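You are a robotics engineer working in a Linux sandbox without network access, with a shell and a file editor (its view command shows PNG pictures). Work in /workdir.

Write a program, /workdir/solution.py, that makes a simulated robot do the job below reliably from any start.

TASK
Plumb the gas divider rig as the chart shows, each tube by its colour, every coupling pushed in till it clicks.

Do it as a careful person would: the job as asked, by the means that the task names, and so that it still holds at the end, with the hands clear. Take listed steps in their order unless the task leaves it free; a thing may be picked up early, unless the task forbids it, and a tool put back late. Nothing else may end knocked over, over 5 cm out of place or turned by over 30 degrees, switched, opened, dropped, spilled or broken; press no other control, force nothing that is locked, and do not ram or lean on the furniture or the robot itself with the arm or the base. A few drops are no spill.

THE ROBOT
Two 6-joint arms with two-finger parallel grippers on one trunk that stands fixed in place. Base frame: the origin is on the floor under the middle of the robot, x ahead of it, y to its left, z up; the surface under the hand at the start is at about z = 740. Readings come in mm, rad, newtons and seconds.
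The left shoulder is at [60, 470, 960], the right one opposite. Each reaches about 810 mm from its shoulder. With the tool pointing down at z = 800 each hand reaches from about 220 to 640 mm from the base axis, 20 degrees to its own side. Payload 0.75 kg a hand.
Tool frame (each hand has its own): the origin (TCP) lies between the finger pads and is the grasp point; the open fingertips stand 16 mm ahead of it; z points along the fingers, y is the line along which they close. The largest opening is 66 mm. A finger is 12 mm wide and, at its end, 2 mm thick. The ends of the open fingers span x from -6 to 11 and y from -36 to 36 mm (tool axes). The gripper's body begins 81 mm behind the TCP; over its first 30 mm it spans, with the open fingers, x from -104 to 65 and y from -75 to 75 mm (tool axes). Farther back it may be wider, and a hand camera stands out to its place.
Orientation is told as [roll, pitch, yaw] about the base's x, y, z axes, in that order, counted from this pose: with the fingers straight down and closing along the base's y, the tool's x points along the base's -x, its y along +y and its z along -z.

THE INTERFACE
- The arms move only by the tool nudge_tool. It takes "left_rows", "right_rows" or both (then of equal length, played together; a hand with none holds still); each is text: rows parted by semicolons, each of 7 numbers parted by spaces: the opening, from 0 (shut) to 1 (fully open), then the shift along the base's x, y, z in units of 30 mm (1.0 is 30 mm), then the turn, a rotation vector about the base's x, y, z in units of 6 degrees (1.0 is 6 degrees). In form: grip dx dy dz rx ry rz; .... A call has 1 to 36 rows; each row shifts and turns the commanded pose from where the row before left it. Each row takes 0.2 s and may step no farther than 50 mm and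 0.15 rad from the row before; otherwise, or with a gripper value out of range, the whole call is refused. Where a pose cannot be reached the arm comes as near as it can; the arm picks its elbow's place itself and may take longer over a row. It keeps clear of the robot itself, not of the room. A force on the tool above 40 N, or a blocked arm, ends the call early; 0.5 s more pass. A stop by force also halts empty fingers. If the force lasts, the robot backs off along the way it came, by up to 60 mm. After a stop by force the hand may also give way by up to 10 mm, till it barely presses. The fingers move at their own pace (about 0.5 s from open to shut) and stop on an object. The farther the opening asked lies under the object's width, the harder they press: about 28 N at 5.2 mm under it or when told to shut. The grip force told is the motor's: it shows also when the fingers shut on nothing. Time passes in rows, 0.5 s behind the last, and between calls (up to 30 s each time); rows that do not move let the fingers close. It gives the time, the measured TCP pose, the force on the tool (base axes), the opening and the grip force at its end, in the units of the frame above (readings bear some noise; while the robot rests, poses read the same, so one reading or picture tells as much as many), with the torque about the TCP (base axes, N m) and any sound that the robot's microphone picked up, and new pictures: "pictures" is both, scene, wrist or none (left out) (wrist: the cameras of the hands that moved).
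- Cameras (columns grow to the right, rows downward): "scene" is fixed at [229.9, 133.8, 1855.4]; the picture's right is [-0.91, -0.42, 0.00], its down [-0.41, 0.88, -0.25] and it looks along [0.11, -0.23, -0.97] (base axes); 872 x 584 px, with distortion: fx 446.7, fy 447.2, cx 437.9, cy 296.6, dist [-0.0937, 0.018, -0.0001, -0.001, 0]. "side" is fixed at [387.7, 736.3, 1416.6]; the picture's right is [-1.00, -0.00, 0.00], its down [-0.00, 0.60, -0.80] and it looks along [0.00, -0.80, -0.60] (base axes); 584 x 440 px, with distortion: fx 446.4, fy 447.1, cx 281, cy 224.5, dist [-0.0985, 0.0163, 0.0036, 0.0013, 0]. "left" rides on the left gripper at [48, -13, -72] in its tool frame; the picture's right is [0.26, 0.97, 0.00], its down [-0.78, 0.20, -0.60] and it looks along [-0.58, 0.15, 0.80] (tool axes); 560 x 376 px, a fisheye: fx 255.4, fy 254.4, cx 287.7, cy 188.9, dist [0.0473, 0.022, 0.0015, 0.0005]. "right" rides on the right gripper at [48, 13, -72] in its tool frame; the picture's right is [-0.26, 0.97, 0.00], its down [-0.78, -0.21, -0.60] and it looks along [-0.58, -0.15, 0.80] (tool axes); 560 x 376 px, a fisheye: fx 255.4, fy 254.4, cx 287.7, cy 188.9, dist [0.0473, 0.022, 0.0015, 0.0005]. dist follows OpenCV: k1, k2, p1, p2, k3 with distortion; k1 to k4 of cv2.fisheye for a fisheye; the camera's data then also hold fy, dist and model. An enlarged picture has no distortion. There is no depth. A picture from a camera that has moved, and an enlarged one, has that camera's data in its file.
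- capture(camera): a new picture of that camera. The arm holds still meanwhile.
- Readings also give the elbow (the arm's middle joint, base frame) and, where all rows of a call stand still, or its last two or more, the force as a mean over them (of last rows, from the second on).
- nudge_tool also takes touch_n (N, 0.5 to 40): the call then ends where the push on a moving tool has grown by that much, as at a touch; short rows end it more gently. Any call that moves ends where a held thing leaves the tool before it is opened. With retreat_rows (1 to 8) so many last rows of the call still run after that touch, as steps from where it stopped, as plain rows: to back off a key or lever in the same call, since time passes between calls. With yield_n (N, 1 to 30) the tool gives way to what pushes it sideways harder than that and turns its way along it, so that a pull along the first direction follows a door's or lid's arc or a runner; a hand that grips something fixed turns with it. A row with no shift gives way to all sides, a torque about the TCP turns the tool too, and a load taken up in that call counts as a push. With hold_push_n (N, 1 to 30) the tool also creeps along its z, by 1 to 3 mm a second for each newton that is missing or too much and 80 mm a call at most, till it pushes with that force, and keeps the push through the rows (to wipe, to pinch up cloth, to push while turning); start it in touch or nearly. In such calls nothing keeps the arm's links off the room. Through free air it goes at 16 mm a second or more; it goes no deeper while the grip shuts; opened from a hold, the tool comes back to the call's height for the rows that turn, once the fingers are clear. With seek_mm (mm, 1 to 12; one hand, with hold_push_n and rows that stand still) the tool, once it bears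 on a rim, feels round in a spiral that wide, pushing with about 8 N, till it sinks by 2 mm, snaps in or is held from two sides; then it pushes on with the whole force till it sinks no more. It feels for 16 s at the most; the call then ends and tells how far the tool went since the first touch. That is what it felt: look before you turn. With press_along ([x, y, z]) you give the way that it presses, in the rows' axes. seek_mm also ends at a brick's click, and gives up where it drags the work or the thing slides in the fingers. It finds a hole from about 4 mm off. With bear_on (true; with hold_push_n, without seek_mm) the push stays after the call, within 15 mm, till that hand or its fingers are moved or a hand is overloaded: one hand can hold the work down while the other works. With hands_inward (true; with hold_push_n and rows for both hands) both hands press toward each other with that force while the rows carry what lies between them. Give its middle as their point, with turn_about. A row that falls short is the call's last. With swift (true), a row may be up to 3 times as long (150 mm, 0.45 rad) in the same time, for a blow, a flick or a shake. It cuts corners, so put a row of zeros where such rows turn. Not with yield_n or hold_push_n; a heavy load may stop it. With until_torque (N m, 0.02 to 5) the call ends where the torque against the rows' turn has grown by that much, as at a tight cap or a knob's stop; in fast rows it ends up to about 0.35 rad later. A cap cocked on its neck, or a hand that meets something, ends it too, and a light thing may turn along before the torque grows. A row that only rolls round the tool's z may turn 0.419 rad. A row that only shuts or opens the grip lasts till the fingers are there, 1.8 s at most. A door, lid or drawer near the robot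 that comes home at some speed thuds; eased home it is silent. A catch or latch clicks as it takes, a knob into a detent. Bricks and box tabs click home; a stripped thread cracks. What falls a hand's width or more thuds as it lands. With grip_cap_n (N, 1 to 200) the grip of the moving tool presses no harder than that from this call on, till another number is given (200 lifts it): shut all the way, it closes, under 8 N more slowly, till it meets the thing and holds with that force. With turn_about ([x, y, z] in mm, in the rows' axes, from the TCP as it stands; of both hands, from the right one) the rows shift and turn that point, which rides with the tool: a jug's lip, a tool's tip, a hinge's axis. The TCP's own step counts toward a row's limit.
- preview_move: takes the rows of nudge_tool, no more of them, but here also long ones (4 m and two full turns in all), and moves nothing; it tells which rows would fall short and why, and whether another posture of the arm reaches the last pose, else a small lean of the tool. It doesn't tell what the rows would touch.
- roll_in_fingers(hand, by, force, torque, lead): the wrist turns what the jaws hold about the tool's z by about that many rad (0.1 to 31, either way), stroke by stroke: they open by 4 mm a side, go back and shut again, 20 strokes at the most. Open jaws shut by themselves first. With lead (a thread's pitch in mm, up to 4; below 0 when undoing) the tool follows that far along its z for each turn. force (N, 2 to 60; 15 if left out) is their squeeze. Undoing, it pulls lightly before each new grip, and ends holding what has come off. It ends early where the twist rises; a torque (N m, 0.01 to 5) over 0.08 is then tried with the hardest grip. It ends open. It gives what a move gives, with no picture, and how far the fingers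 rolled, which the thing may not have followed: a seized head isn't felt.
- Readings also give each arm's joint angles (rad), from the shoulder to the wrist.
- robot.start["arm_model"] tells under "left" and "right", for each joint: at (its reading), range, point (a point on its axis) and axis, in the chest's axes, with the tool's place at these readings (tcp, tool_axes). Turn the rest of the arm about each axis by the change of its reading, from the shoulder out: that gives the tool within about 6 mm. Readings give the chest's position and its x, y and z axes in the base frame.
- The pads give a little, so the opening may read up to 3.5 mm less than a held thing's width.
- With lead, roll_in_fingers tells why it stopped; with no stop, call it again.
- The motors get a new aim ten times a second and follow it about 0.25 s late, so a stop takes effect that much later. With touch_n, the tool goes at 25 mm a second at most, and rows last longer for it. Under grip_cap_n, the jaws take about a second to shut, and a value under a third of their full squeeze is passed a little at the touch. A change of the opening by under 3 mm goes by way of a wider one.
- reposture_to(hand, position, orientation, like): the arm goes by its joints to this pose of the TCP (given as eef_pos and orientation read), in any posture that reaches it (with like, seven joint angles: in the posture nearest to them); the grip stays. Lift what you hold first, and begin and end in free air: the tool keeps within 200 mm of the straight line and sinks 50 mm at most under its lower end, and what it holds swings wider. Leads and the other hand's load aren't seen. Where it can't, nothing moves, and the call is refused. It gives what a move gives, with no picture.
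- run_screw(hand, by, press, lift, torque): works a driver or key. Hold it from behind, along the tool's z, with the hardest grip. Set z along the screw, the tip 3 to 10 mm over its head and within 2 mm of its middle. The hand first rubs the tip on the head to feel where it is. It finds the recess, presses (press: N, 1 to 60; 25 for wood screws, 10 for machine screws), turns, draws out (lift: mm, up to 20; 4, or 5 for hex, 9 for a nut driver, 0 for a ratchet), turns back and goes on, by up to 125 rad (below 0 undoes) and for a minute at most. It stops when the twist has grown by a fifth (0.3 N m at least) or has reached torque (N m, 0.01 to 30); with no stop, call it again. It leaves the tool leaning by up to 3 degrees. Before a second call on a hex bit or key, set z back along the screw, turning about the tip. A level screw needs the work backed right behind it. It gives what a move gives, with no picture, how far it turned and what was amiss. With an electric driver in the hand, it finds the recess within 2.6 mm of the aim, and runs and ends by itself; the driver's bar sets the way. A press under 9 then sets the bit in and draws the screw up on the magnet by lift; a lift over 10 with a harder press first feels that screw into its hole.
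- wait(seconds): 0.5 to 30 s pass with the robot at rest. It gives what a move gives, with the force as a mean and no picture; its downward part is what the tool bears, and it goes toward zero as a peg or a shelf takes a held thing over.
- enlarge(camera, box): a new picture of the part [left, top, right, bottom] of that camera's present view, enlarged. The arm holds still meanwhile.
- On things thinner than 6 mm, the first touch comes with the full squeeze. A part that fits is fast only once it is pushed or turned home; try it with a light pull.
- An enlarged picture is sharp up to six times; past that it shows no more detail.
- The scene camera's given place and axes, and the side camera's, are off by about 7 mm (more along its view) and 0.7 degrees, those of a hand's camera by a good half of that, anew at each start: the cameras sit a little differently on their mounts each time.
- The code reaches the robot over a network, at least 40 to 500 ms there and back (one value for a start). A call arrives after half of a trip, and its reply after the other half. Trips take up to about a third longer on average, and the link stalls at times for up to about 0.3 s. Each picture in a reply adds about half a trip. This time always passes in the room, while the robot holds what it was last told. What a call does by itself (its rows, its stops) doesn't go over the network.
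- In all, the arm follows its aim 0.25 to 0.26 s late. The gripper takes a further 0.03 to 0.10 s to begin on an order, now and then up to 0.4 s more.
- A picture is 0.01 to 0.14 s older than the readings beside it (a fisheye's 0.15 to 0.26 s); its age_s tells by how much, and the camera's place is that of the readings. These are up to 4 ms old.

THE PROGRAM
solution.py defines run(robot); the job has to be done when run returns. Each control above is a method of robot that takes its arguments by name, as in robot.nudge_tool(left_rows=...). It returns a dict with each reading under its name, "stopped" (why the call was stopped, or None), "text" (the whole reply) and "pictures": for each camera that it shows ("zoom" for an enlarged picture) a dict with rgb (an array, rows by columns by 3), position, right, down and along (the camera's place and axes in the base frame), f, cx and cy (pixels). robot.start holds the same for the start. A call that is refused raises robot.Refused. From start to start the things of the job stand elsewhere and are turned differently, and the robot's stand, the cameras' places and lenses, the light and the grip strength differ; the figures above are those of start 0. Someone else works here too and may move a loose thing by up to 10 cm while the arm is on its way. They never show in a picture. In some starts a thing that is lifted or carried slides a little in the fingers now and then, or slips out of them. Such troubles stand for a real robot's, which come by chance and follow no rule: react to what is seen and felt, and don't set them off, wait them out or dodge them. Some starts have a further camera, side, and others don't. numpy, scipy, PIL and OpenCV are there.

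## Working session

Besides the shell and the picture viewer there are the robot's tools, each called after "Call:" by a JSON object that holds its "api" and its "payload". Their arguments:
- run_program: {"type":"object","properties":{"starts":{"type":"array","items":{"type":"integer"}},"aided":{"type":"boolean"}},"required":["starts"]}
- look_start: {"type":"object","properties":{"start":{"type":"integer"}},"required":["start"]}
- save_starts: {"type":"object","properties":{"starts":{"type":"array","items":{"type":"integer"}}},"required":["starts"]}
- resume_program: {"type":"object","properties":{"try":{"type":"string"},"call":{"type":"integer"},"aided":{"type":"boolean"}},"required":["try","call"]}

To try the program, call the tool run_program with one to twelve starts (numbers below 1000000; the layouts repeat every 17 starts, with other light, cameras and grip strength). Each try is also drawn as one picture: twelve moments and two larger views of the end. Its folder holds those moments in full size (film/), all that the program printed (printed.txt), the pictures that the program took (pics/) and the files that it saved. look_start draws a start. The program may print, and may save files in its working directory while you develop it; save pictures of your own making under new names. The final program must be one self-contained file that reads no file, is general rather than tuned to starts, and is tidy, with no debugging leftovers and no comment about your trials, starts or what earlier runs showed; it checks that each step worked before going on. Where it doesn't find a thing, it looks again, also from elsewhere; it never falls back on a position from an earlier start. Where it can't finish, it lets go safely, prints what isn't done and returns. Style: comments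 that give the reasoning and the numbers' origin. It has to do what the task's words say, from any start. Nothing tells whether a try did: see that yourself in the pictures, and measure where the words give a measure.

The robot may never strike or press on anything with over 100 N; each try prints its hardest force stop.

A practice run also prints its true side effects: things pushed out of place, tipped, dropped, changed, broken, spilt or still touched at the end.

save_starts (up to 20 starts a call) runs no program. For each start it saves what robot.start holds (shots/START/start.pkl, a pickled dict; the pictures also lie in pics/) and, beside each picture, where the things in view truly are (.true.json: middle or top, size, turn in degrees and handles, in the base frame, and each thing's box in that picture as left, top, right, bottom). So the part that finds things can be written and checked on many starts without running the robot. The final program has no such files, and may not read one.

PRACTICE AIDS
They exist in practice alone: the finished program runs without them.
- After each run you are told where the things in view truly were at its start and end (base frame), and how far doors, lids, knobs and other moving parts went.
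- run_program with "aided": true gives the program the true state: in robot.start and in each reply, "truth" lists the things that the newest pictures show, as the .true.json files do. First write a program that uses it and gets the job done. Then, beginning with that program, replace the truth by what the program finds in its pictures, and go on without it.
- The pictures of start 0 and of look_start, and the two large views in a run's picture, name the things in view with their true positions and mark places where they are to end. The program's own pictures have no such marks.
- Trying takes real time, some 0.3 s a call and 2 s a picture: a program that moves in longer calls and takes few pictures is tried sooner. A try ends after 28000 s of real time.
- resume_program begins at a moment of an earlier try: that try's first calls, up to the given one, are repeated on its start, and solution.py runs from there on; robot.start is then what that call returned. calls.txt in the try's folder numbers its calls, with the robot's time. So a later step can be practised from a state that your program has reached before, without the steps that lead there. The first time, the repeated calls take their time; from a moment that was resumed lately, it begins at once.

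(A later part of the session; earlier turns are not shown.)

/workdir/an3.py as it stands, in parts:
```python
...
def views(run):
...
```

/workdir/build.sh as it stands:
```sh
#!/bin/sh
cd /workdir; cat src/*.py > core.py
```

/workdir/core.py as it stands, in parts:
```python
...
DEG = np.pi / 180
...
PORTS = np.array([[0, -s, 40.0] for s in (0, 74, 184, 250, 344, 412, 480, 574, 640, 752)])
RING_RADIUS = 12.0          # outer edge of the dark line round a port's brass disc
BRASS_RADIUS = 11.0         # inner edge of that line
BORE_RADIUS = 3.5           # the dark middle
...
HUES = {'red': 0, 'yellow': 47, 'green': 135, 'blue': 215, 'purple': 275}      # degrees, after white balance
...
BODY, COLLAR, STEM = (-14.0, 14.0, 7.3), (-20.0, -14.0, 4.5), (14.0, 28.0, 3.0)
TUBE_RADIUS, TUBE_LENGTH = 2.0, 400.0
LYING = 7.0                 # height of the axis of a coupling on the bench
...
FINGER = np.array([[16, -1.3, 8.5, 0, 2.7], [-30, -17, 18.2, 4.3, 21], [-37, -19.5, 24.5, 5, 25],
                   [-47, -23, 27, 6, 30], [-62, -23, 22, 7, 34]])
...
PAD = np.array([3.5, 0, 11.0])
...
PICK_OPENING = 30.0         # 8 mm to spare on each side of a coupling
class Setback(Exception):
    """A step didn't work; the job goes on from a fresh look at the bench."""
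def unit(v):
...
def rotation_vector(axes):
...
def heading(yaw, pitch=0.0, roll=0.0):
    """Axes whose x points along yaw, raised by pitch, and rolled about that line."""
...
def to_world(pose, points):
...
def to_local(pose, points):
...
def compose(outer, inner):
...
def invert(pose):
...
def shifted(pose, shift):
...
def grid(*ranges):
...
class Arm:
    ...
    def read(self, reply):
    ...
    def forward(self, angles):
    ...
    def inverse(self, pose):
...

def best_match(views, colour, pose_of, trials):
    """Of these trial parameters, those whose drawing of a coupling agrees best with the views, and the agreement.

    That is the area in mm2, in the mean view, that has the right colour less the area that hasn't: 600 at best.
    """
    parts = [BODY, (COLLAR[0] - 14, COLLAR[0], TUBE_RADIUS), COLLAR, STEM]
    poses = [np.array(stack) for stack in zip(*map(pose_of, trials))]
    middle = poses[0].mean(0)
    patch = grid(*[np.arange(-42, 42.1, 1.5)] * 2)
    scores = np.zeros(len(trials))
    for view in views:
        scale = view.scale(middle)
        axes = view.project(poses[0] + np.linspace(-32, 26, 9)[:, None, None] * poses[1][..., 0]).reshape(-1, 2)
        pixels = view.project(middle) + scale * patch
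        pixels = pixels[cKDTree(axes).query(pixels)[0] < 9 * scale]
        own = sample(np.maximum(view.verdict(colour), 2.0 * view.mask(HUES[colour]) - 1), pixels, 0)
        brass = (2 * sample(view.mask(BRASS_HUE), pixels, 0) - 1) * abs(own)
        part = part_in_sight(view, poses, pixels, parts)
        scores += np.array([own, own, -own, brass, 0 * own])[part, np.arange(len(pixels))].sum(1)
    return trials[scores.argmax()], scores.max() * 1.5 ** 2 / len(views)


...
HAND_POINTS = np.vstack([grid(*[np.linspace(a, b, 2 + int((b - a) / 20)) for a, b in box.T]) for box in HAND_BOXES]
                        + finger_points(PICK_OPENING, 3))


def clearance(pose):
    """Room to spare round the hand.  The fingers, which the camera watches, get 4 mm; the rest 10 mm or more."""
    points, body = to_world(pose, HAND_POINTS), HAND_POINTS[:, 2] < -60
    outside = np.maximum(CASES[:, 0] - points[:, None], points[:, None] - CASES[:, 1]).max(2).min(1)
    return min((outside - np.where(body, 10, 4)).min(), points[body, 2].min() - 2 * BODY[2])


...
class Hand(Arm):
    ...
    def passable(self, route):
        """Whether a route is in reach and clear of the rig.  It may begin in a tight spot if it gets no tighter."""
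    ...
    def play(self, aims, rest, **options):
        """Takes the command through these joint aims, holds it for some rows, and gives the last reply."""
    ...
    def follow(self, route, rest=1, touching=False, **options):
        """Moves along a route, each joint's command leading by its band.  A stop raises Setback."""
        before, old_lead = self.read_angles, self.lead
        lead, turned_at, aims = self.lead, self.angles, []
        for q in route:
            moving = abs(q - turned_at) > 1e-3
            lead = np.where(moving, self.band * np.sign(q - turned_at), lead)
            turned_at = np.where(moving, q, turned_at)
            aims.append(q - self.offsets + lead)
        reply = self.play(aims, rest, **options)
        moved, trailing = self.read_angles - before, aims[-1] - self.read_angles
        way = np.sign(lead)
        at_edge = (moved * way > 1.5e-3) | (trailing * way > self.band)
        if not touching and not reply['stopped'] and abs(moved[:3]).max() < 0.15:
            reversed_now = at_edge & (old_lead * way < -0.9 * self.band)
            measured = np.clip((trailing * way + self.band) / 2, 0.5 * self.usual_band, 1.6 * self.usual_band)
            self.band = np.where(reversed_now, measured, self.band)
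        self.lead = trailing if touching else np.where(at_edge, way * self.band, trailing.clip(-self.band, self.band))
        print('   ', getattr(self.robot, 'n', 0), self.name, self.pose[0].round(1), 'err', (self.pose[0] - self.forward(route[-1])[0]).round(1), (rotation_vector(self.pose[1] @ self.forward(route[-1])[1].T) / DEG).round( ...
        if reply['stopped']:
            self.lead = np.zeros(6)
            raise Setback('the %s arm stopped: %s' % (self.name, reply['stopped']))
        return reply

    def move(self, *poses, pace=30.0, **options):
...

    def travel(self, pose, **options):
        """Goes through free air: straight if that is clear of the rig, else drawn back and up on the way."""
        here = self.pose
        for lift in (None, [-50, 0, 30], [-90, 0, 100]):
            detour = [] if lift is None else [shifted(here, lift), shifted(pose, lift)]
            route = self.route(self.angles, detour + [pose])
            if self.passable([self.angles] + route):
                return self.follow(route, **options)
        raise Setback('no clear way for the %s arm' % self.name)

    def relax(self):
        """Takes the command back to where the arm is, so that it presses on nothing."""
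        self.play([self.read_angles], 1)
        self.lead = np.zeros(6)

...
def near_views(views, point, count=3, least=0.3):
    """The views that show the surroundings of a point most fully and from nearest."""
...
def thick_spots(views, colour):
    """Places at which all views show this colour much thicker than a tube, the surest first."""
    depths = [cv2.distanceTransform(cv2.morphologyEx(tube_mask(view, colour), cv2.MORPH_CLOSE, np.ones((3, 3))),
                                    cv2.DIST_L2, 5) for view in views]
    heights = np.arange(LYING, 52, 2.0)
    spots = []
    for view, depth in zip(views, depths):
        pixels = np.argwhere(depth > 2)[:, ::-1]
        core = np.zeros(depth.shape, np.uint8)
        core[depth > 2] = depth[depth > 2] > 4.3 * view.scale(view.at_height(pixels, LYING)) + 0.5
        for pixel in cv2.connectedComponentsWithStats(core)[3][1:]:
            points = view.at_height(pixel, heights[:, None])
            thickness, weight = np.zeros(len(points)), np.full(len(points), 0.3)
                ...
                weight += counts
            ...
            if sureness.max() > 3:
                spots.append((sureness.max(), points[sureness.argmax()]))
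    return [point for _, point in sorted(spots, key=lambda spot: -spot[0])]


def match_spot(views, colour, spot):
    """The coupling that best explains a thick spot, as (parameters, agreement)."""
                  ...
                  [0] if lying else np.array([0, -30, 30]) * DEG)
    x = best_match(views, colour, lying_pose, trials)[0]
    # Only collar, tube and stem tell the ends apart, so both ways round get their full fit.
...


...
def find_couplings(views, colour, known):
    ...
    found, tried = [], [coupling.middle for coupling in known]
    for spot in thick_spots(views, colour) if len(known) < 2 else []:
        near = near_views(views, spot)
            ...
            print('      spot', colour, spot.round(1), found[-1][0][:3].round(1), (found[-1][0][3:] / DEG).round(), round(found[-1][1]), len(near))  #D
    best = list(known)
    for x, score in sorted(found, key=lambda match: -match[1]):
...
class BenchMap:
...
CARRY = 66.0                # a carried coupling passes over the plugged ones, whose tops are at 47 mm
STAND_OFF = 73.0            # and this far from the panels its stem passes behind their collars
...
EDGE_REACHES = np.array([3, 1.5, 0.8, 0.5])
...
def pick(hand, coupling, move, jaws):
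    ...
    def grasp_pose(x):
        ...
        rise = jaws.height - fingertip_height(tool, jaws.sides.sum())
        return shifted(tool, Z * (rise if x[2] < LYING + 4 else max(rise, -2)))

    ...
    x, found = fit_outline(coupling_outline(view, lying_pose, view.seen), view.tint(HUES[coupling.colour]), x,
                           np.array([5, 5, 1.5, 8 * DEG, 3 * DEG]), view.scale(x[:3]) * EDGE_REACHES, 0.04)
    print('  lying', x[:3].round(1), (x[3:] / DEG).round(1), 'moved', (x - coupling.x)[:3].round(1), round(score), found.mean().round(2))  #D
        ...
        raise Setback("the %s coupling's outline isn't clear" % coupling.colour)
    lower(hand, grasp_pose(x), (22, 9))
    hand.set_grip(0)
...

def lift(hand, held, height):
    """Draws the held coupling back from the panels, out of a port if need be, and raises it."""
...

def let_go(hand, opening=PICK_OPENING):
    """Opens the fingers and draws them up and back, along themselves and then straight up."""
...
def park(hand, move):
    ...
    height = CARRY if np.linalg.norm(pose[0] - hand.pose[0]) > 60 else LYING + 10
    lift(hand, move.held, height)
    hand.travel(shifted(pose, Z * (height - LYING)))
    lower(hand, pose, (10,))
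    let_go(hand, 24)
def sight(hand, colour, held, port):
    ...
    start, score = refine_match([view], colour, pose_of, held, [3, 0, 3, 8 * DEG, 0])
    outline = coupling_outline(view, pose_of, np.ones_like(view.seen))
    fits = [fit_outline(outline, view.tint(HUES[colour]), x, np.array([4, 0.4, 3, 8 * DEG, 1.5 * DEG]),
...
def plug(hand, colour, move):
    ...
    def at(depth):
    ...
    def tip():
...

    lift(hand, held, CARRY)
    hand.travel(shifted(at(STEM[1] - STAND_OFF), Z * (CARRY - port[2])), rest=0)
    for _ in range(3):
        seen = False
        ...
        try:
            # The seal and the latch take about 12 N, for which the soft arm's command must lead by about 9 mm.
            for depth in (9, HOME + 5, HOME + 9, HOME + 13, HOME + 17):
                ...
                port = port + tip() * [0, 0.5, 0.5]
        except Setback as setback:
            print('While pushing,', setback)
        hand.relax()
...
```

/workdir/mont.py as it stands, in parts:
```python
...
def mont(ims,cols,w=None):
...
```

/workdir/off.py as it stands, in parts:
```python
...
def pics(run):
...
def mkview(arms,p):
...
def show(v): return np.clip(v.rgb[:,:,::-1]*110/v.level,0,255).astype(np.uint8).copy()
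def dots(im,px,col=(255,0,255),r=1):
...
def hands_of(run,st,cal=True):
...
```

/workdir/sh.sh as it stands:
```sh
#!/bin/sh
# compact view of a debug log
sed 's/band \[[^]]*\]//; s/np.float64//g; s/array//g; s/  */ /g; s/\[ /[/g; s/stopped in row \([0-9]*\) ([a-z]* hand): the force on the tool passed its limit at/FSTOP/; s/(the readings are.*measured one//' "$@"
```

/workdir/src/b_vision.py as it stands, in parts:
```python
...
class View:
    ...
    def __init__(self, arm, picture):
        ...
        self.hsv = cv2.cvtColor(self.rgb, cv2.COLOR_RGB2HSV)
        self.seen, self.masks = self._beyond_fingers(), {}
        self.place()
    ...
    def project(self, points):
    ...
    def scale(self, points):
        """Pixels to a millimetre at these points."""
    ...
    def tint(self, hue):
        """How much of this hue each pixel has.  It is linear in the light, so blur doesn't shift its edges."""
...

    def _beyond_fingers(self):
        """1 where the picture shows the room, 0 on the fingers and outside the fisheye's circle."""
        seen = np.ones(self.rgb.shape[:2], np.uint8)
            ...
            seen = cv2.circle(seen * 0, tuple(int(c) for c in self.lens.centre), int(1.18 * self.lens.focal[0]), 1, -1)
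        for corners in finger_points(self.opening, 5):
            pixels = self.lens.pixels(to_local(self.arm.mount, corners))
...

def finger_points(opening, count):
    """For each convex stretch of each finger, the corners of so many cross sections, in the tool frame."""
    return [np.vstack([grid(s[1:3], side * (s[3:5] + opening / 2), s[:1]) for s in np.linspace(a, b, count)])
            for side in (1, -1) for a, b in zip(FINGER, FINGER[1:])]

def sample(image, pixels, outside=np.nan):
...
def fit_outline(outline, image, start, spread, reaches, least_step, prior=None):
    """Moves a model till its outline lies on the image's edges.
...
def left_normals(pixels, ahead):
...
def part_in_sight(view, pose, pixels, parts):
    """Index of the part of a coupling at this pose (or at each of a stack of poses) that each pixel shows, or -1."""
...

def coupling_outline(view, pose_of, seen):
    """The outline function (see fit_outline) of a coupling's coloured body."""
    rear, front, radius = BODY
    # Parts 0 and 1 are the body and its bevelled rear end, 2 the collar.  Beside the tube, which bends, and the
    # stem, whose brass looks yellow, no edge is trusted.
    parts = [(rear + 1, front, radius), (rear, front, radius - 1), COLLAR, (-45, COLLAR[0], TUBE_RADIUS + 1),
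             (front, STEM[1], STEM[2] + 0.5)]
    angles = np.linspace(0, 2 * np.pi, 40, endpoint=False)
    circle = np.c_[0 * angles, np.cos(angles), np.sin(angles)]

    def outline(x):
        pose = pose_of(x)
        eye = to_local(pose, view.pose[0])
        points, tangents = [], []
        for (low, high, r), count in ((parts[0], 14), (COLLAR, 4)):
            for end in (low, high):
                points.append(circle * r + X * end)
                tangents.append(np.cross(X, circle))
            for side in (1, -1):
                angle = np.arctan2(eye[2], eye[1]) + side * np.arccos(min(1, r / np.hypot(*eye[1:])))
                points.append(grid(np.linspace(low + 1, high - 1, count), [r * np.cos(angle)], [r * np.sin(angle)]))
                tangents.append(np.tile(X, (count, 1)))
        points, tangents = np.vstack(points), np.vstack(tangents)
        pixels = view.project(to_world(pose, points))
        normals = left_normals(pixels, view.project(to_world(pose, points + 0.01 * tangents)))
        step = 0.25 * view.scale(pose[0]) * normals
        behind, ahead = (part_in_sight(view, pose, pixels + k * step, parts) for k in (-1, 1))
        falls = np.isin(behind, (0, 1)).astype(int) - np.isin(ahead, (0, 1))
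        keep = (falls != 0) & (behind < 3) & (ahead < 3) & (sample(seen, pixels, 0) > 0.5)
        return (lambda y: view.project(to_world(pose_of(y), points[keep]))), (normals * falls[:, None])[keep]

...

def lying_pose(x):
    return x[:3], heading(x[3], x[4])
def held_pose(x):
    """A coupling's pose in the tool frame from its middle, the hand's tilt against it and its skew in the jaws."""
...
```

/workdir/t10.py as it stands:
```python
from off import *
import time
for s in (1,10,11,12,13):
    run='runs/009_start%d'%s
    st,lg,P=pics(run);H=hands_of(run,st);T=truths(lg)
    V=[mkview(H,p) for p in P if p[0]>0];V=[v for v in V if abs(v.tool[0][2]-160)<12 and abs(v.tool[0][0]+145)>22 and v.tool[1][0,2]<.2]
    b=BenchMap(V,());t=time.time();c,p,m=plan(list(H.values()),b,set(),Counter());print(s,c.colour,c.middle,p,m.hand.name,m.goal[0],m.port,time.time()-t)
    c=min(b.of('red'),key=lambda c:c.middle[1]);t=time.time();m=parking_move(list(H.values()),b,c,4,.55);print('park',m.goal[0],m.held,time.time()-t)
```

```bash
cd /workdir && ./sh.sh runs/011_start0/dbg.txt | cut -c1-200
```

```text
 1 left [-26.5 0.2 54.1] err [-0.9 0. -0.5] [-0.2 0.3 0.1] q [-19 43 88 12 31 -29] dq [2 0 0 -13 2 10] F [-19.6 5.8 4.9] 12.6 97.9
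 truth [(([5.5, 0.3, 0. ]), -90.0, 90)] [-19.6, 5.8, 4.9] None None
per N [0.69 -0.34 -0.85 0.69 -1.28 0. ] [0.74 0.14 0.51]
0 [8.5 0.3 -0.6] [1.1 3.9 -7.6 -0.9 6. 6. ] [1.7 10.1 -3.3 13.2 -8.2 -14.6]
 truth [(([7.5, 0.3, 0. ]), -90.0, 90)] [-20.8, 6.1, 5.2] None None
1 [8.8 0.2 -0.5] [-1.8 0.8 -1.4 8.8 0.9 -8.2] [5.2 8.5 -4. 6.2 -12.3 -6.5]
 truth [(([7.5, 0.3, 0. ]), -90.0, 90)] [-10.2, 3.0, 6.0] None None
2 [9.1 0. -0.5] [-0.2 0.9 -1.7 -0.2 0.8 0. ] [7.2 6.7 -4.5 8.1 -16.3 -6.5]
 truth [(([7.5, 0.3, 0. ]), -90.0, 90)] [-22.6, 5.3, 5.4] None None
3 [10. 0.2 -0.6] [1.5 0.9 -0.5 -1.3 -4.3 2.5] [7.4 5. -6.1 11.1 -15.2 -8.9]
 truth [(([8.5, 0.3, 0. ]), -90.0, 90)] [-10.5, 1.2, 7.3] None None
4 [10.2 0.2 -0.7] [0.4 0.6 -0.7 -1.4 -0.3 3.5] [8.7 3.5 -7.6 14.2 -18.1 -12.4]
 truth [(([8.5, 0.3, 0. ]), -90.0, 90)] [-21.5, 4.1, 5.1] None None
5 [10.4 0.2 -0.7] [-0.3 0.6 -1.2 1.6 1.1 -1.6] [10.7 2. -8.5 14.2 -22.4 -10.8]
 truth [(([8.5, 0.3, 0. ]), -90.0, 90)] [-20.7, 2.9, 4.3] None None
6 [11.1 0.1 -0.8] [0.2 0.6 0.5 2.3 -5.1 -2. ] [12.3 0.6 -11.1 13.7 -20.6 -8.8]
 truth [(([9.5, 0.3, 0. ]), -90.0, 90)] [-18.5, 0.4, 7.0] None None
7 [11.6 0.2 -0.7] [0.7 0.1 -0.1 -0.2 -2.4 3.7] [13.2 -0.4 -13.1 15.6 -21.4 -12.5]
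 truth [(([10.5, 0.3, 0. ]), -90.0, 90)] [-21.6, 2.7, 2.9] None None
8 [13.9 0.1 -0.5] [1.4 1.6 -1. 3.6 -11. -4.8] [13.6 -2.8 -14.2 13.7 -13.6 -7.7]
 truth [(([12.5, 0.3, 0. ]), -90.0, 90)] [-12.7, -0.7, 2.3] None snap
```

```bash
cd /workdir && python3 - <<'E'
s=open('src/b_vision.py').read()
a=s.index("def coupling_outline");b=s.index("def lying_pose")
s=s[:a]+'''def coupling_outline(view, pose_of, seen):
    """The outline function (see fit_outline) of a coupling's coloured body."""
    rear, front, radius = BODY
    # Parts 0 and 1 are the body and its bevelled rear end.  No edge is trusted beside the collar, which mirrors
    # the body, the tube, which bends, and the stem, whose brass looks yellow.
    parts = [(rear + 1, front, radius), (rear, front, radius - 1), (*COLLAR[:2], COLLAR[2] + 0.3),
             (-45, COLLAR[0], TUBE_RADIUS + 1), (*STEM[:2], STEM[2] + 0.5)]
    angles = np.linspace(0, 2 * np.pi, 56, endpoint=False)
    circle = np.c_[0 * angles, np.cos(angles), np.sin(angles)]

    def outline(x):
        pose = pose_of(x)
        eye = to_local(pose, view.pose[0])
        sides = np.arctan2(eye[2], eye[1]) + np.array([1, -1]) * np.arccos(min(1, radius / np.hypot(*eye[1:])))
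        points = np.vstack([circle * radius + X * end for end in parts[0][:2]]
                           + [grid(np.arange(rear + 2, front, 2), [radius * np.cos(angle)], [radius * np.sin(angle)])
                              for angle in sides])
        tangents = np.where(np.arange(len(points))[:, None] < 2 * len(circle), np.cross(X, points), X)
        pixels = view.project(to_world(pose, points))
        normals = left_normals(pixels, view.project(to_world(pose, points + 0.01 * tangents)))
        step = 0.25 * view.scale(pose[0]) * normals
        behind, ahead = (part_in_sight(view, pose, pixels + k * step, parts) for k in (-1, 1))
        falls = (behind >= 0).astype(int) - (ahead >= 0)
        keep = (falls != 0) & (behind < 2) & (ahead < 2) & (sample(seen, pixels, 0) > 0.5)
        return (lambda y: view.project(to_world(pose_of(y), points[keep]))), (normals * falls[:, None])[keep]

    return outline


'''+s[b:]
s=s.replace('''    def _beyond_fingers(self):
        """1 where the picture shows the room, 0 on the fingers and outside the fisheye's circle."""''','''    def beyond_fingers(self, sides=(1, -1)):
        """1 where the picture shows the room, 0 on these fingers and outside the fisheye's circle."""''').replace("self._beyond_fingers()","self.beyond_fingers()").replace("finger_points(self.opening, 5)","finger_points(self.opening, 5, sides)").replace("def finger_points(opening, count):","def finger_points(opening, count, sides=(1, -1)):").replace("for side in (1, -1) for a, b in zip(FINGER","for side in sides for a, b in zip(FINGER")
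open('src/b_vision.py','w').write(s)
E
./build.sh
cat > t11.py <<'E'
from off import *
run='runs/010_start0';org=np.array([560.5,331.7,740])
st,lg,P=pics(run);H=hands_of(run,st);R={l[0]:l[3] for l in lg}
data=[]
for p in P:
    if p[3].endswith('zoom.png') and p[2][p[1]+'_opening']<15:
        v=mkview(H,p);t=min((t for t in R[p[0]]['truth'] if 'coupling' in t['name']),key=lambda t:np.linalg.norm(t['centre']-org-v.tool[0]))
        ax=heading((t['yaw']+90)*DEG,(t['tilt']-90)*DEG);data.append((v,t['name'].split()[0],(t['centre']-org-7*ax[:,0],ax)))
for rad,fr in((7.3,14),(7.15,14),(7.0,14),(7.0,13.5)):
  core.BODY=(-14,fr,rad);E=[];ims=[]
  for v,col,T in data:
        pose_of=lambda x:compose(v.tool,held_pose(x))
        ol=coupling_outline(v,pose_of,v.beyond_fingers([-v.arm.side]))
        L=compose(invert(v.tool),T);x0=np.r_[L[0]*[1,0,1],np.arctan2(L[1][2,0],-L[1][0,0]),0]
        x,f=fit_outline(ol,v.tint(HUES[col]),x0+[1,0,-1,.03,0],np.array([4,.4,3,8*DEG,1.5*DEG]),v.scale(pose_of(x0)[0])*EDGE_REACHES,.04)
        E.append(np.r_[to_world(pose_of(x),X*28)-to_world(T,X*28),(x-x0)[3:]/DEG,f.mean(),v.arm.side])
        im=show(v);px=ol(x)[0](x);dots(im,px,(0,255,0),1);c=px.mean(0).astype(int);ims.append(im[max(0,c[1]-150):c[1]+150,max(0,c[0]-120):c[0]+120])
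  E=np.array(E)
  for s in(1,-1):print(rad,fr,s,E[E[:,-1]==s].mean(0),E[E[:,-1]==s].std(0))
  if (rad,fr)==(7.0,14):cv2.imwrite('v/a.png',mont(ims[::4],4,320))
E
python3 t11.py
```

```text
7.3 14 1 [-0.47  0.33  0.17  1.8  -0.24  0.87  1.  ] [0.3  0.35 0.31 0.27 0.28 0.05 0.  ]
7.3 14 -1 [ 0.42  0.03 -0.33  0.01  0.1   0.86 -1.  ] [0.37 0.48 0.38 0.53 0.49 0.06 0.  ]
7.15 14 1 [-1.49  0.24  0.76  2.68 -0.44  0.87  1.  ] [0.35 0.36 0.28 0.32 0.28 0.05 0.  ]
7.15 14 -1 [-0.87  0.05  0.28  0.51  0.26  0.86 -1.  ] [0.34 0.49 0.37 0.57 0.46 0.07 0.  ]
7.0 14 1 [-2.51  0.14  1.36  3.53 -0.63  0.87  1.  ] [0.41 0.36 0.25 0.44 0.29 0.05 0.  ]
7.0 14 -1 [-2.14  0.08  0.9   0.95  0.39  0.85 -1.  ] [0.34 0.51 0.37 0.66 0.46 0.06 0.  ]
7.0 13.5 1 [-2.55  0.02  1.93  2.77 -0.47  0.87  1.  ] [0.39 0.36 0.27 0.36 0.28 0.05 0.  ]
7.0 13.5 -1 [-2.14  0.13  1.26  0.44  0.23  0.86 -1.  ] [0.33 0.53 0.36 0.61 0.47 0.06 0.  ]
```

View /workdir/v/a.png

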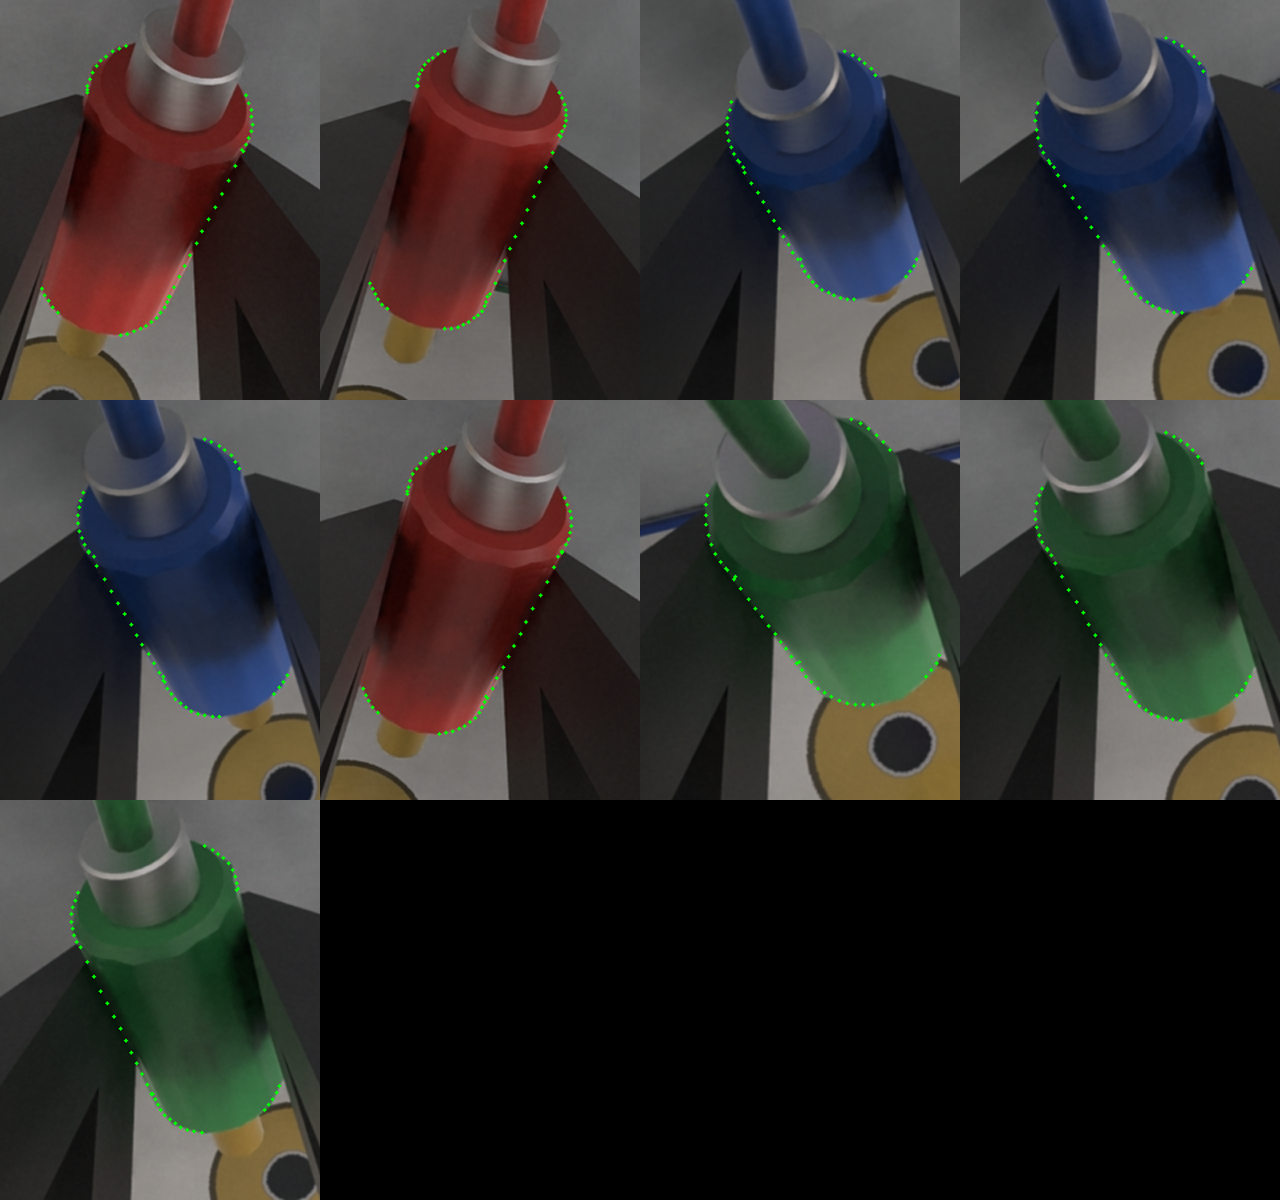

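```bash
cd /workdir && cat > ed.py <<'E'
def edit(f,*pairs):
    p='/workdir/src/'+f;s=open(p).read()
    for a,b in zip(pairs[::2],pairs[1::2]):
        if isinstance(a,tuple):
            i=s.index(a[0]);j=s.index(a[1],i) if a[1] else len(s);s=s[:i]+b+s[j:]
        else:
            assert s.count(a)==1,(f,a,s.count(a));s=s.replace(a,b)
    open(p,'w').write(s)
E
python3 - <<'E'
from ed import edit
edit('a_base.py','RING_RADIUS = 12.0','RING_RADIUS = 12.1','BRASS_RADIUS = 11.0','BRASS_RADIUS = 11.1')
edit('c_motion.py','''    def relax(self):''','''    def press(self, pose, force):
        """Pushes with the pads from this pose.

        A command that merely lies farther ahead makes the soft wrist swerve, which cocks a coupling and jams it.  So
        each joint's command leads by just what that joint gives way under its share of the force.
        """
        q = self.inverse(pose)
        levers = np.array([to_world(self.forward(q + 1e-3 * turn), PAD) - to_world(pose, PAD) for turn in np.eye(6)])
        way = ((self.inverse(shifted(pose, unit(force))) - q) / 3e-4).clip(-1, 1)
        aim = q - self.offsets + way * self.band + levers @ force / STIFFNESS
        reply = self.play([(self.read_angles + self.lead + aim) / 2, aim], 1)
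        self.lead = aim - self.read_angles
        print('   ', getattr(self.robot, 'n', 0), 'press', force[0], (self.pose[0] - pose[0]).round(1), (rotation_vector(self.pose[1] @ pose[1].T) / DEG).round(1), 'F', self.force, reply['stopped'] or '', reply.get('heard', ''), [(t['centre'], t['yaw'], t['tilt']) for t in reply.get('truth', []) if 'coupling' in t['name'] and np.linalg.norm(np.array(t['centre']) - reply[self.name + '_eef_pos']) < 45])  #D
        self.check(reply)

    def check(self, reply):
        if reply['stopped']:
            self.lead = np.zeros(6)     # a stop sets the command to where the arm is
            raise Setback('the %s arm %s' % (self.name, reply['stopped']))

    def relax(self):''',
'''        if reply['stopped']:
            self.lead = np.zeros(6)
            raise Setback('the %s arm stopped: %s' % (self.name, reply['stopped']))
''','''        self.check(reply)
''',
'''def clearance(pose):''','''# How stiff the joints are, in N m to the rad: from how far they gave way while the hand pushed on a port.
STIFFNESS = np.array([200, 500, 450, 70, 140, 50.0])


def clearance(pose):''',
'''                        + finger_points(PICK_OPENING, 3))

''','''                        + finger_points(PICK_OPENING, 3))''',
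('    def travel(self','    def press'),'''    def travel(self, pose, via=(), **options):
        """Goes through free air: straight if that is clear of the rig, else drawn back and up on the way."""
        here = via[-1] if via else self.pose
        for lift in (None, [-50, 0, 30], [-90, 0, 100]):
            detour = [] if lift is None else [shifted(here, lift), shifted(pose, lift)]
            route = self.route(self.angles, [*via, *detour, pose])
            if self.passable([self.angles] + route):
                return self.follow(route, **options)
        raise Setback('no clear way for the %s arm' % self.name)

''')
edit('e_bench.py',
'''    """Places at which all views show this colour much thicker than a tube, the surest first."""''',
'''    """Places at which all views show this colour much thicker than a tube, the surest first.

    Each comes as two points on one line of sight: that on the bench, and that on which the views agree best.
    """''',
"spots.append((sureness.max(), points[sureness.argmax()]))","spots.append((sureness.max(), points[[0, sureness.argmax()]]))",
"return [point for _, point in sorted(spots","return [points for _, points in sorted(spots",
"x = best_match(views, colour, lying_pose, trials)[0]","x = best_match(views[:2], colour, lying_pose, trials, 2.5)[0]",
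('    for spot in thick_spots','    best = list(known)'),'''    for on_bench, spot in thick_spots(views, colour) if len(known) < 2 else []:
        near = near_views(views, spot)
        if near and len(tried) < 6 and all(np.linalg.norm(spot - other) > 13 for other in tried):
            tried.append(spot)
            match = match_spot(near, colour, on_bench)
            if spot[2] > LYING + 5:
                # A single view hardly tells the height, so a raised coupling has to fit clearly better.
                raised = match_spot(near, colour, spot)
                match = raised if raised[1] > 1.2 * match[1] else match
            found.append(match)
            print('      spot', colour, spot.round(1), found[-1][0][:3].round(1), (found[-1][0][3:] / DEG).round(), round(found[-1][1]), len(near))  #D
''')
edit('g_skills.py',
"np.array([5, 5, 1.5, 8 * DEG, 3 * DEG])","np.array([5, 5, 2, 8 * DEG, 3 * DEG])",
"if x[2] < LYING + 4 else","if x[2] < LYING + 6 else",
"(22, 9))","(20,))",
('def lift(hand','def let_go'),'''def carry(hand, held, pose):
    """Draws the held coupling back from the panels, out of a port if need be, raises it and takes it to a pose."""
    middle = to_world(hand.pose, held[:3])
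    back, up = X * min(0, -STAND_OFF - middle[0]), Z * max(5, to_world(pose, held[:3])[2] - middle[2])
    via = [shifted(hand.pose, 0.7 * back + 0.3 * up * (middle[2] < 20)), shifted(hand.pose, back + up)]
    # The arm follows late and cuts corners: the pose that is given twice lets it get up before it sets off.
    hand.travel(pose, via + via[-1:], rest=0)


''',
'''    lift(hand, move.held, height)
    hand.travel(shifted(pose, Z * (height - LYING)))
''','''    carry(hand, move.held, shifted(pose, Z * (height - LYING)))
''',
"np.ones_like(view.seen)","view.beyond_fingers([-hand.side])",
'''    lift(hand, held, CARRY)
    hand.travel(shifted(at(STEM[1] - STAND_OFF), Z * (CARRY - port[2])), rest=0)
''','''    carry(hand, held, shifted(at(STEM[1] - STAND_OFF), Z * (CARRY - port[2])))
''',
("            # The seal and the latch","        except Setback as setback:\n            print('While pushing"),
'''            # The first 8 mm go freely; then seal and latch take about 15 N.
            hand.move(at(7), pace=4, touching=True)
            print('  enter', tip().round(1))  #D
            if tip()[0] > 2:
                port = port + tip() * [0, 0.5, 0.5]
            for force in (10, 16, 21, 26, 31, 36):
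                hand.press(at(tip()[0]), X * force)
                if hand.clicked or tip()[0] < 3:
                    break
''')
E
./build.sh; cp core.py solution.py; sed -i '/lies_under/d' t8.py; python3 t8.py | grep -E "time"
```

```text
Traceback (most recent call last):
  File "/workdir/t8.py", line 8, in <module>
    t=time.time();b=BenchMap(V,());print(s,len(V),'time',time.time()-t)
                    ~~~~~~~~^^^^^^
  File "/workdir/core.py", line 963, in __init__
    self.loose = [coupling for colour in CHART for coupling in find_couplings(views, colour, self.of(colour))]
                                                               ~~~~~~~~~~~~~~^^^^^^^^^^^^^^^^^^^^^^^^^^^^^^^^
  File "/workdir/core.py", line 917, in find_couplings
    match = match_spot(near, colour, on_bench)
  File "/workdir/core.py", line 893, in match_spot
    x = best_match(views[:2], colour, lying_pose, trials, 2.5)[0]
        ~~~~~~~~~~^^^^^^^^^^^^^^^^^^^^^^^^^^^^^^^^^^^^^^^^^^^^
TypeError: best_match() takes 4 positional arguments but 5 were given
```

Call:
{"api": "run_program", "payload": {"starts": [0,11], "aided": true}}

```text
start 0: the program crashed; ended at 68 s after 24 calls; force stops 0; side effects: none; picture: runs/012_start0/film.png
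truly, at the start (base frame, mm): yellow tube middle [294.0, 86.0, 744.0]; yellow coupling middle [407.0, 167.0, 747.0], turned -69.0 degrees; yellow coupling middle [435.0, 91.0, 747.0], turned -74.0 degrees; red tube middle [271.0, 234.0, 743.0]; red coupling middle [393.0, 302.0, 747.0], turned -78.0 degrees; red coupling middle [410.0, 223.0, 747.0], turned -78.0 degrees; blue tube middle [328.0, -10.0, 743.0]; blue coupling middle [467.0, -3.0, 747.0], turned -102.0 degrees; blue coupling middle [448.0, -81.0, 747.0], turned -104.0 degrees; green tube middle [353.0, -384.0, 743.0]; green coupling middle [492.0, -402.0, 747.0], turned -114.0 degrees; green coupling middle [459.0, -476.0, 747.0], turned -114.0 degrees; purple tube middle [326.0, -203.0, 743.0]; purple coupling middle [450.0, -139.0, 747.0], turned -79.0 degrees; purple coupling middle [465.0, -217.0, 747.0], turned -79.0 degrees
truly, at the end (base frame, mm): yellow tube middle [294.0, 86.0, 744.0]; yellow coupling middle [407.0, 167.0, 747.0], turned -69.0 degrees; yellow coupling middle [435.0, 91.0, 747.0], turned -74.0 degrees; red tube middle [271.0, 234.0, 743.0]; red coupling middle [393.0, 302.0, 747.0], turned -78.0 degrees; red coupling middle [410.0, 223.0, 747.0], turned -78.0 degrees; blue tube middle [328.0, -10.0, 743.0]; blue coupling middle [467.0, -3.0, 747.0], turned -102.0 degrees; blue coupling middle [448.0, -81.0, 747.0], turned -104.0 degrees; green tube middle [353.0, -384.0, 743.0]; green coupling middle [492.0, -402.0, 747.0], turned -114.0 degrees; green coupling middle [459.0, -476.0, 747.0], turned -114.0 degrees; purple tube middle [326.0, -203.0, 743.0]; purple coupling middle [450.0, -139.0, 747.0], turned -79.0 degrees; purple coupling middle [465.0, -217.0,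 747.0], turned -79.0 degrees; peg board middle [428.0, 830.0, 750.0], turned -90.0 degrees
Traceback (most recent call last):
  File "solution.py", line 1425, in run
    job.run()
    ~~~~~~~^^
  File "solution.py", line 1410, in run
    self.step()
    ~~~~~~~~~^^
  File "solution.py", line 1383, in step
    bench = self.map_bench()
  File "solution.py", line 1375, in map_bench
    bench = BenchMap(views, self.plugged)
  File "solution.py", line 963, in __init__
    self.loose = [coupling for colour in CHART for coupling in find_couplings(views, colour, self.of(colour))]
                                                               ~~~~~~~~~~~~~~^^^^^^^^^^^^^^^^^^^^^^^^^^^^^^^^
  File "solution.py", line 917, in find_couplings
    match = match_spot(near, colour, on_bench)
  File "solution.py", line 893, in match_spot
    x = best_match(views[:2], colour, lying_pose, trials, 2.5)[0]
        ~~~~~~~~~~^^^^^^^^^^^^^^^^^^^^^^^^^^^^^^^^^^^^^^^^^^^^
TypeError: best_match() takes 4 positional arguments but 5 were given

start 11: the program crashed; ended at 70 s after 24 calls; force stops 0; side effects: none; picture: runs/012_start11/film.png
truly, at the start (base frame, mm): yellow tube middle [381.0, 88.0, 744.0]; yellow coupling middle [521.0, 127.0, 747.0], turned -99.0 degrees; yellow coupling middle [509.0, 48.0, 747.0], turned -99.0 degrees; red tube middle [291.0, 116.0, 743.0]; red coupling middle [428.0, 142.0, 747.0], turned -96.0 degrees; red coupling middle [420.0, 63.0, 747.0], turned -96.0 degrees; blue tube middle [322.0, -147.0, 744.0]; blue coupling middle [446.0, -72.0, 747.0], turned -75.0 degrees; blue coupling middle [456.0, -150.0, 747.0], turned -74.0 degrees; green tube middle [373.0, -391.0, 743.0]; green coupling middle [505.0, -436.0, 747.0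], turned -126.0 degrees; green coupling middle [458.0, -501.0, 747.0], turned -126.0 degrees; purple tube middle [368.0, -257.0, 744.0]; purple coupling middle [501.0, -280.0, 747.0], turned -124.0 degrees; purple coupling middle [485.0, -316.0, 747.0], turned -99.0 degrees
truly, at the end (base frame, mm): yellow tube middle [381.0, 88.0, 744.0]; yellow coupling middle [521.0, 127.0, 747.0], turned -99.0 degrees; yellow coupling middle [509.0, 48.0, 747.0], turned -99.0 degrees; red tube middle [291.0, 116.0, 743.0]; red coupling middle [428.0, 142.0, 747.0], turned -96.0 degrees; red coupling middle [420.0, 63.0, 747.0], turned -96.0 degrees; blue tube middle [322.0, -147.0, 744.0]; blue coupling middle [446.0, -72.0, 747.0], turned -75.0 degrees; blue coupling middle [456.0, -150.0, 747.0], turned -74.0 degrees; green tube middle [373.0, -391.0, 743.0]; green coupling middle [505.0, -436.0, 747.0], turned -126.0 degrees; green coupling middle [458.0, -501.0, 747.0], turned -126.0 degrees; purple tube middle [368.0, -257.0, 744.0]; purple coupling middle [501.0, -280.0, 747.0], turned -124.0 degrees; purple coupling middle [485.0, -316.0, 747.0], turned -99.0 degrees; peg board middle [428.0, 780.0, 750.0], turned -90.0 degrees
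Traceback (most recent call last):
  File "solution.py", line 1425, in run
    job.run()
    ~~~~~~~^^
  File "solution.py", line 1410, in run
    self.step()
    ~~~~~~~~~^^
  File "solution.py", line 1383, in step
    bench = self.map_bench()
  File "solution.py", line 1375, in map_bench
    bench = BenchMap(views, self.plugged)
  File "solution.py", line 963, in __init__
    self.loose = [coupling for colour in CHART for coupling in find_couplings(views, colour, self.of(colour))]
                                                               ~~~~~~~~~~~~~~^^^^^^^^^^^^^^^^^^^^^^^^^^^^^^^^
  File "solution.py", line 917, in find_couplings
    match = match_spot(near, colour, on_bench)
  File "solution.py", line 893, in match_spot
    x = best_match(views[:2], colour, lying_pose, trials, 2.5)[0]
        ~~~~~~~~~~^^^^^^^^^^^^^^^^^^^^^^^^^^^^^^^^^^^^^^^^^^^^
TypeError: best_match() takes 4 positional arguments but 5 were given
```

```bash
cd /workdir && python3 - <<'E'
from ed import edit
edit('b_vision.py','def best_match(views, colour, pose_of, trials):','def best_match(views, colour, pose_of, trials, spacing=1.5):','np.arange(-42, 42.1, 1.5)','np.arange(-42, 42.1, spacing)','scores.max() * 1.5 ** 2','scores.max() * spacing ** 2')
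E
./build.sh; cp core.py solution.py; python3 t8.py | grep -v spot | cut -c1-45 | grep -E "time|\] -?[0-9][0-9]+\.0 |[4-9]\.[0-9]* *\] -?[0-9]"; python3 -m cProfile -s cumtime t10.py | grep -A25 "cumtime" | cut -c1-130
```

```text
1 8 time 2.6937432289123535
10 8 time 2.5513508319854736
11 8 time 3.3599231243133545
12 7 time 2.698533535003662
13 8 time 2.9257020950317383
   ncalls  tottime  percall  cumtime  percall filename:lineno(function)
    530/1    0.006    0.000   24.250   24.250 {built-in method builtins.exec}
        1    0.006    0.006   24.250   24.250 t10.py:1(<module>)
        5    0.001    0.000   16.532    3.306 core.py:960(__init__)
       25    0.005    0.000   14.917    0.597 core.py:910(find_couplings)
       53    0.003    0.000   11.237    0.212 core.py:886(match_spot)
      371    3.249    0.009   11.184    0.030 core.py:491(best_match)
    89974    0.023    0.000    7.515    0.000 {built-in method builtins.max}
      159    0.001    0.000    7.490    0.047 core.py:896(<genexpr>)
      106    0.007    0.000    7.489    0.071 core.py:513(refine_match)
     1394    0.257    0.000    6.353    0.005 core.py:484(part_in_sight)
     4796    4.479    0.001    4.713    0.001 core.py:472(ray_hits)
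45953/15774    0.029    0.000    3.473    0.000 {built-in method builtins.min}
        5    0.006    0.001    3.392    0.678 core.py:1111(plan)
       25    0.133    0.005    3.279    0.131 core.py:859(thick_spots)
      109    0.003    0.000    2.480    0.023 off.py:19(mkview)
     1814    0.003    0.000    2.429    0.001 core.py:1037(cheapest)
     5017    0.028    0.000    2.419    0.000 core.py:1038(<genexpr>)
    12580    0.027    0.000    2.406    0.000 core.py:1025(posture_cost)
      105    0.041    0.000    2.370    0.023 core.py:1041(port_moves)
      390    0.013    0.000    2.309    0.006 core.py:848(tube_mask)
     3911    0.049    0.000    2.294    0.001 core.py:272(verdict)
     8820    0.026    0.000    1.906    0.000 core.py:1050(<genexpr>)
     3568    1.436    0.000    1.794    0.001 core.py:264(mask)
    68986    1.663    0.000    1.663    0.000 {method 'reduce' of 'numpy.ufunc' objects}
       25    0.080    0.003    1.614    0.065 core.py:931(trace_tube)
```

Call:
{"api": "run_program", "payload": {"starts": [0,11], "aided": true}}

```text
start 0: the program ran to its end; ended at 647 s after 333 calls; force stops 0; side effects: none; picture: runs/013_start0/film.png
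truly, at the start (base frame, mm): yellow tube middle [294.0, 86.0, 744.0]; yellow coupling middle [407.0, 167.0, 747.0], turned -69.0 degrees; yellow coupling middle [435.0, 91.0, 747.0], turned -74.0 degrees; red tube middle [271.0, 234.0, 743.0]; red coupling middle [393.0, 302.0, 747.0], turned -78.0 degrees; red coupling middle [410.0, 223.0, 747.0], turned -78.0 degrees; blue tube middle [328.0, -10.0, 743.0]; blue coupling middle [467.0, -3.0, 747.0], turned -102.0 degrees; blue coupling middle [448.0, -81.0, 747.0], turned -104.0 degrees; green tube middle [353.0, -384.0, 743.0]; green coupling middle [492.0, -402.0, 747.0], turned -114.0 degrees; green coupling middle [459.0, -476.0, 747.0], turned -114.0 degrees; purple tube middle [326.0, -203.0, 743.0]; purple coupling middle [450.0, -139.0, 747.0], turned -79.0 degrees; purple coupling middle [465.0, -217.0, 747.0], turned -79.0 degrees
truly, at the end (base frame, mm): yellow tube middle [422.0, 195.0, 757.0]; yellow coupling middle [553.0, 258.0, 780.0], turned -91.0 degrees; yellow coupling middle [553.0, 148.0, 780.0], turned -90.0 degrees; red tube middle [451.0, 161.0, 761.0]; red coupling middle [553.0, 332.0, 780.0], turned -90.0 degrees; red coupling middle [553.0, -12.0, 780.0], turned -91.0 degrees; blue tube middle [422.0, -5.0, 757.0]; blue coupling middle [552.0, 82.0, 780.0], turned -91.0 degrees; blue coupling middle [552.0, -80.0, 780.0], turned -90.0 degrees; green tube middle [421.0, -201.0, 757.0]; green coupling middle [553.0, -148.0, 780.0], turned -90.0 degrees; green coupling middle [553.0, -242.0, 780.0], turned -90.0 degrees; purple tube middle [421.0, -373.0, 758.0]; purple coupling middle [553.0, -308.0, 780.0], turned -89.0 degrees; purple coupling middle [553.0, -420.0, 780.0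], turned -90.0 degrees; peg board middle [428.0, 830.0, 750.0], turned -90.0 degrees
[0, 1, 2, 3, 4, 5, 6, 7, 8, 9] {('parked', 8): 2, ('failed', 8): 1, 'setbacks': 1}

start 11: the program ran to its end; ended at 1008 s after 501 calls; force stops 3, the hardest at 40 N; side effects: none; picture: runs/013_start11/film.png
truly, at the start (base frame, mm): yellow tube middle [381.0, 88.0, 744.0]; yellow coupling middle [521.0, 127.0, 747.0], turned -99.0 degrees; yellow coupling middle [509.0, 48.0, 747.0], turned -99.0 degrees; red tube middle [291.0, 116.0, 743.0]; red coupling middle [428.0, 142.0, 747.0], turned -96.0 degrees; red coupling middle [420.0, 63.0, 747.0], turned -96.0 degrees; blue tube middle [322.0, -147.0, 744.0]; blue coupling middle [446.0, -72.0, 747.0], turned -75.0 degrees; blue coupling middle [456.0, -150.0, 747.0], turned -74.0 degrees; green tube middle [373.0, -391.0, 743.0]; green coupling middle [505.0, -436.0, 747.0], turned -126.0 degrees; green coupling middle [458.0, -501.0, 747.0], turned -126.0 degrees; purple tube middle [368.0, -257.0, 744.0]; purple coupling middle [501.0, -280.0, 747.0], turned -124.0 degrees; purple coupling middle [485.0, -316.0, 747.0], turned -99.0 degrees
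truly, at the end (base frame, mm): yellow tube middle [428.0, 118.0, 756.0]; yellow coupling middle [553.0, 208.0, 780.0], turned -89.0 degrees; yellow coupling middle [552.0, 98.0, 780.0], turned -89.0 degrees; red tube middle [450.0, 112.0, 763.0]; red coupling middle [553.0, 282.0, 780.0], turned -90.0 degrees; red coupling middle [553.0, -62.0, 780.0], turned -89.0 degrees; blue tube middle [479.0, -127.0, 764.0]; blue coupling middle [552.0, 32.0, 780.0], turned -89.0 degrees; blue coupling middle [553.0, -130.0, 780.0], turned -90.0 degrees; green tube middle [437.0, -296.0, 758.0]; green coupling middle [552.0, -198.0, 780.0], turned -89.0 degrees; green coupling middle [553.0, -292.0, 780.0], turned -90.0 degrees; purple tube middle [463.0, -340.0, 762.0]; purple coupling middle [553.0, -358.0, 780.0], turned -91.0 degrees; purple coupling middle [553.0, -470.0, 780.0], turned -90.0 degrees
[0, 1, 2, 3, 4, 5, 6, 7, 8, 9] {('failed', 3): 1, 'setbacks': 2, ('failed', 4): 1, ('parked', 4): 8}
```

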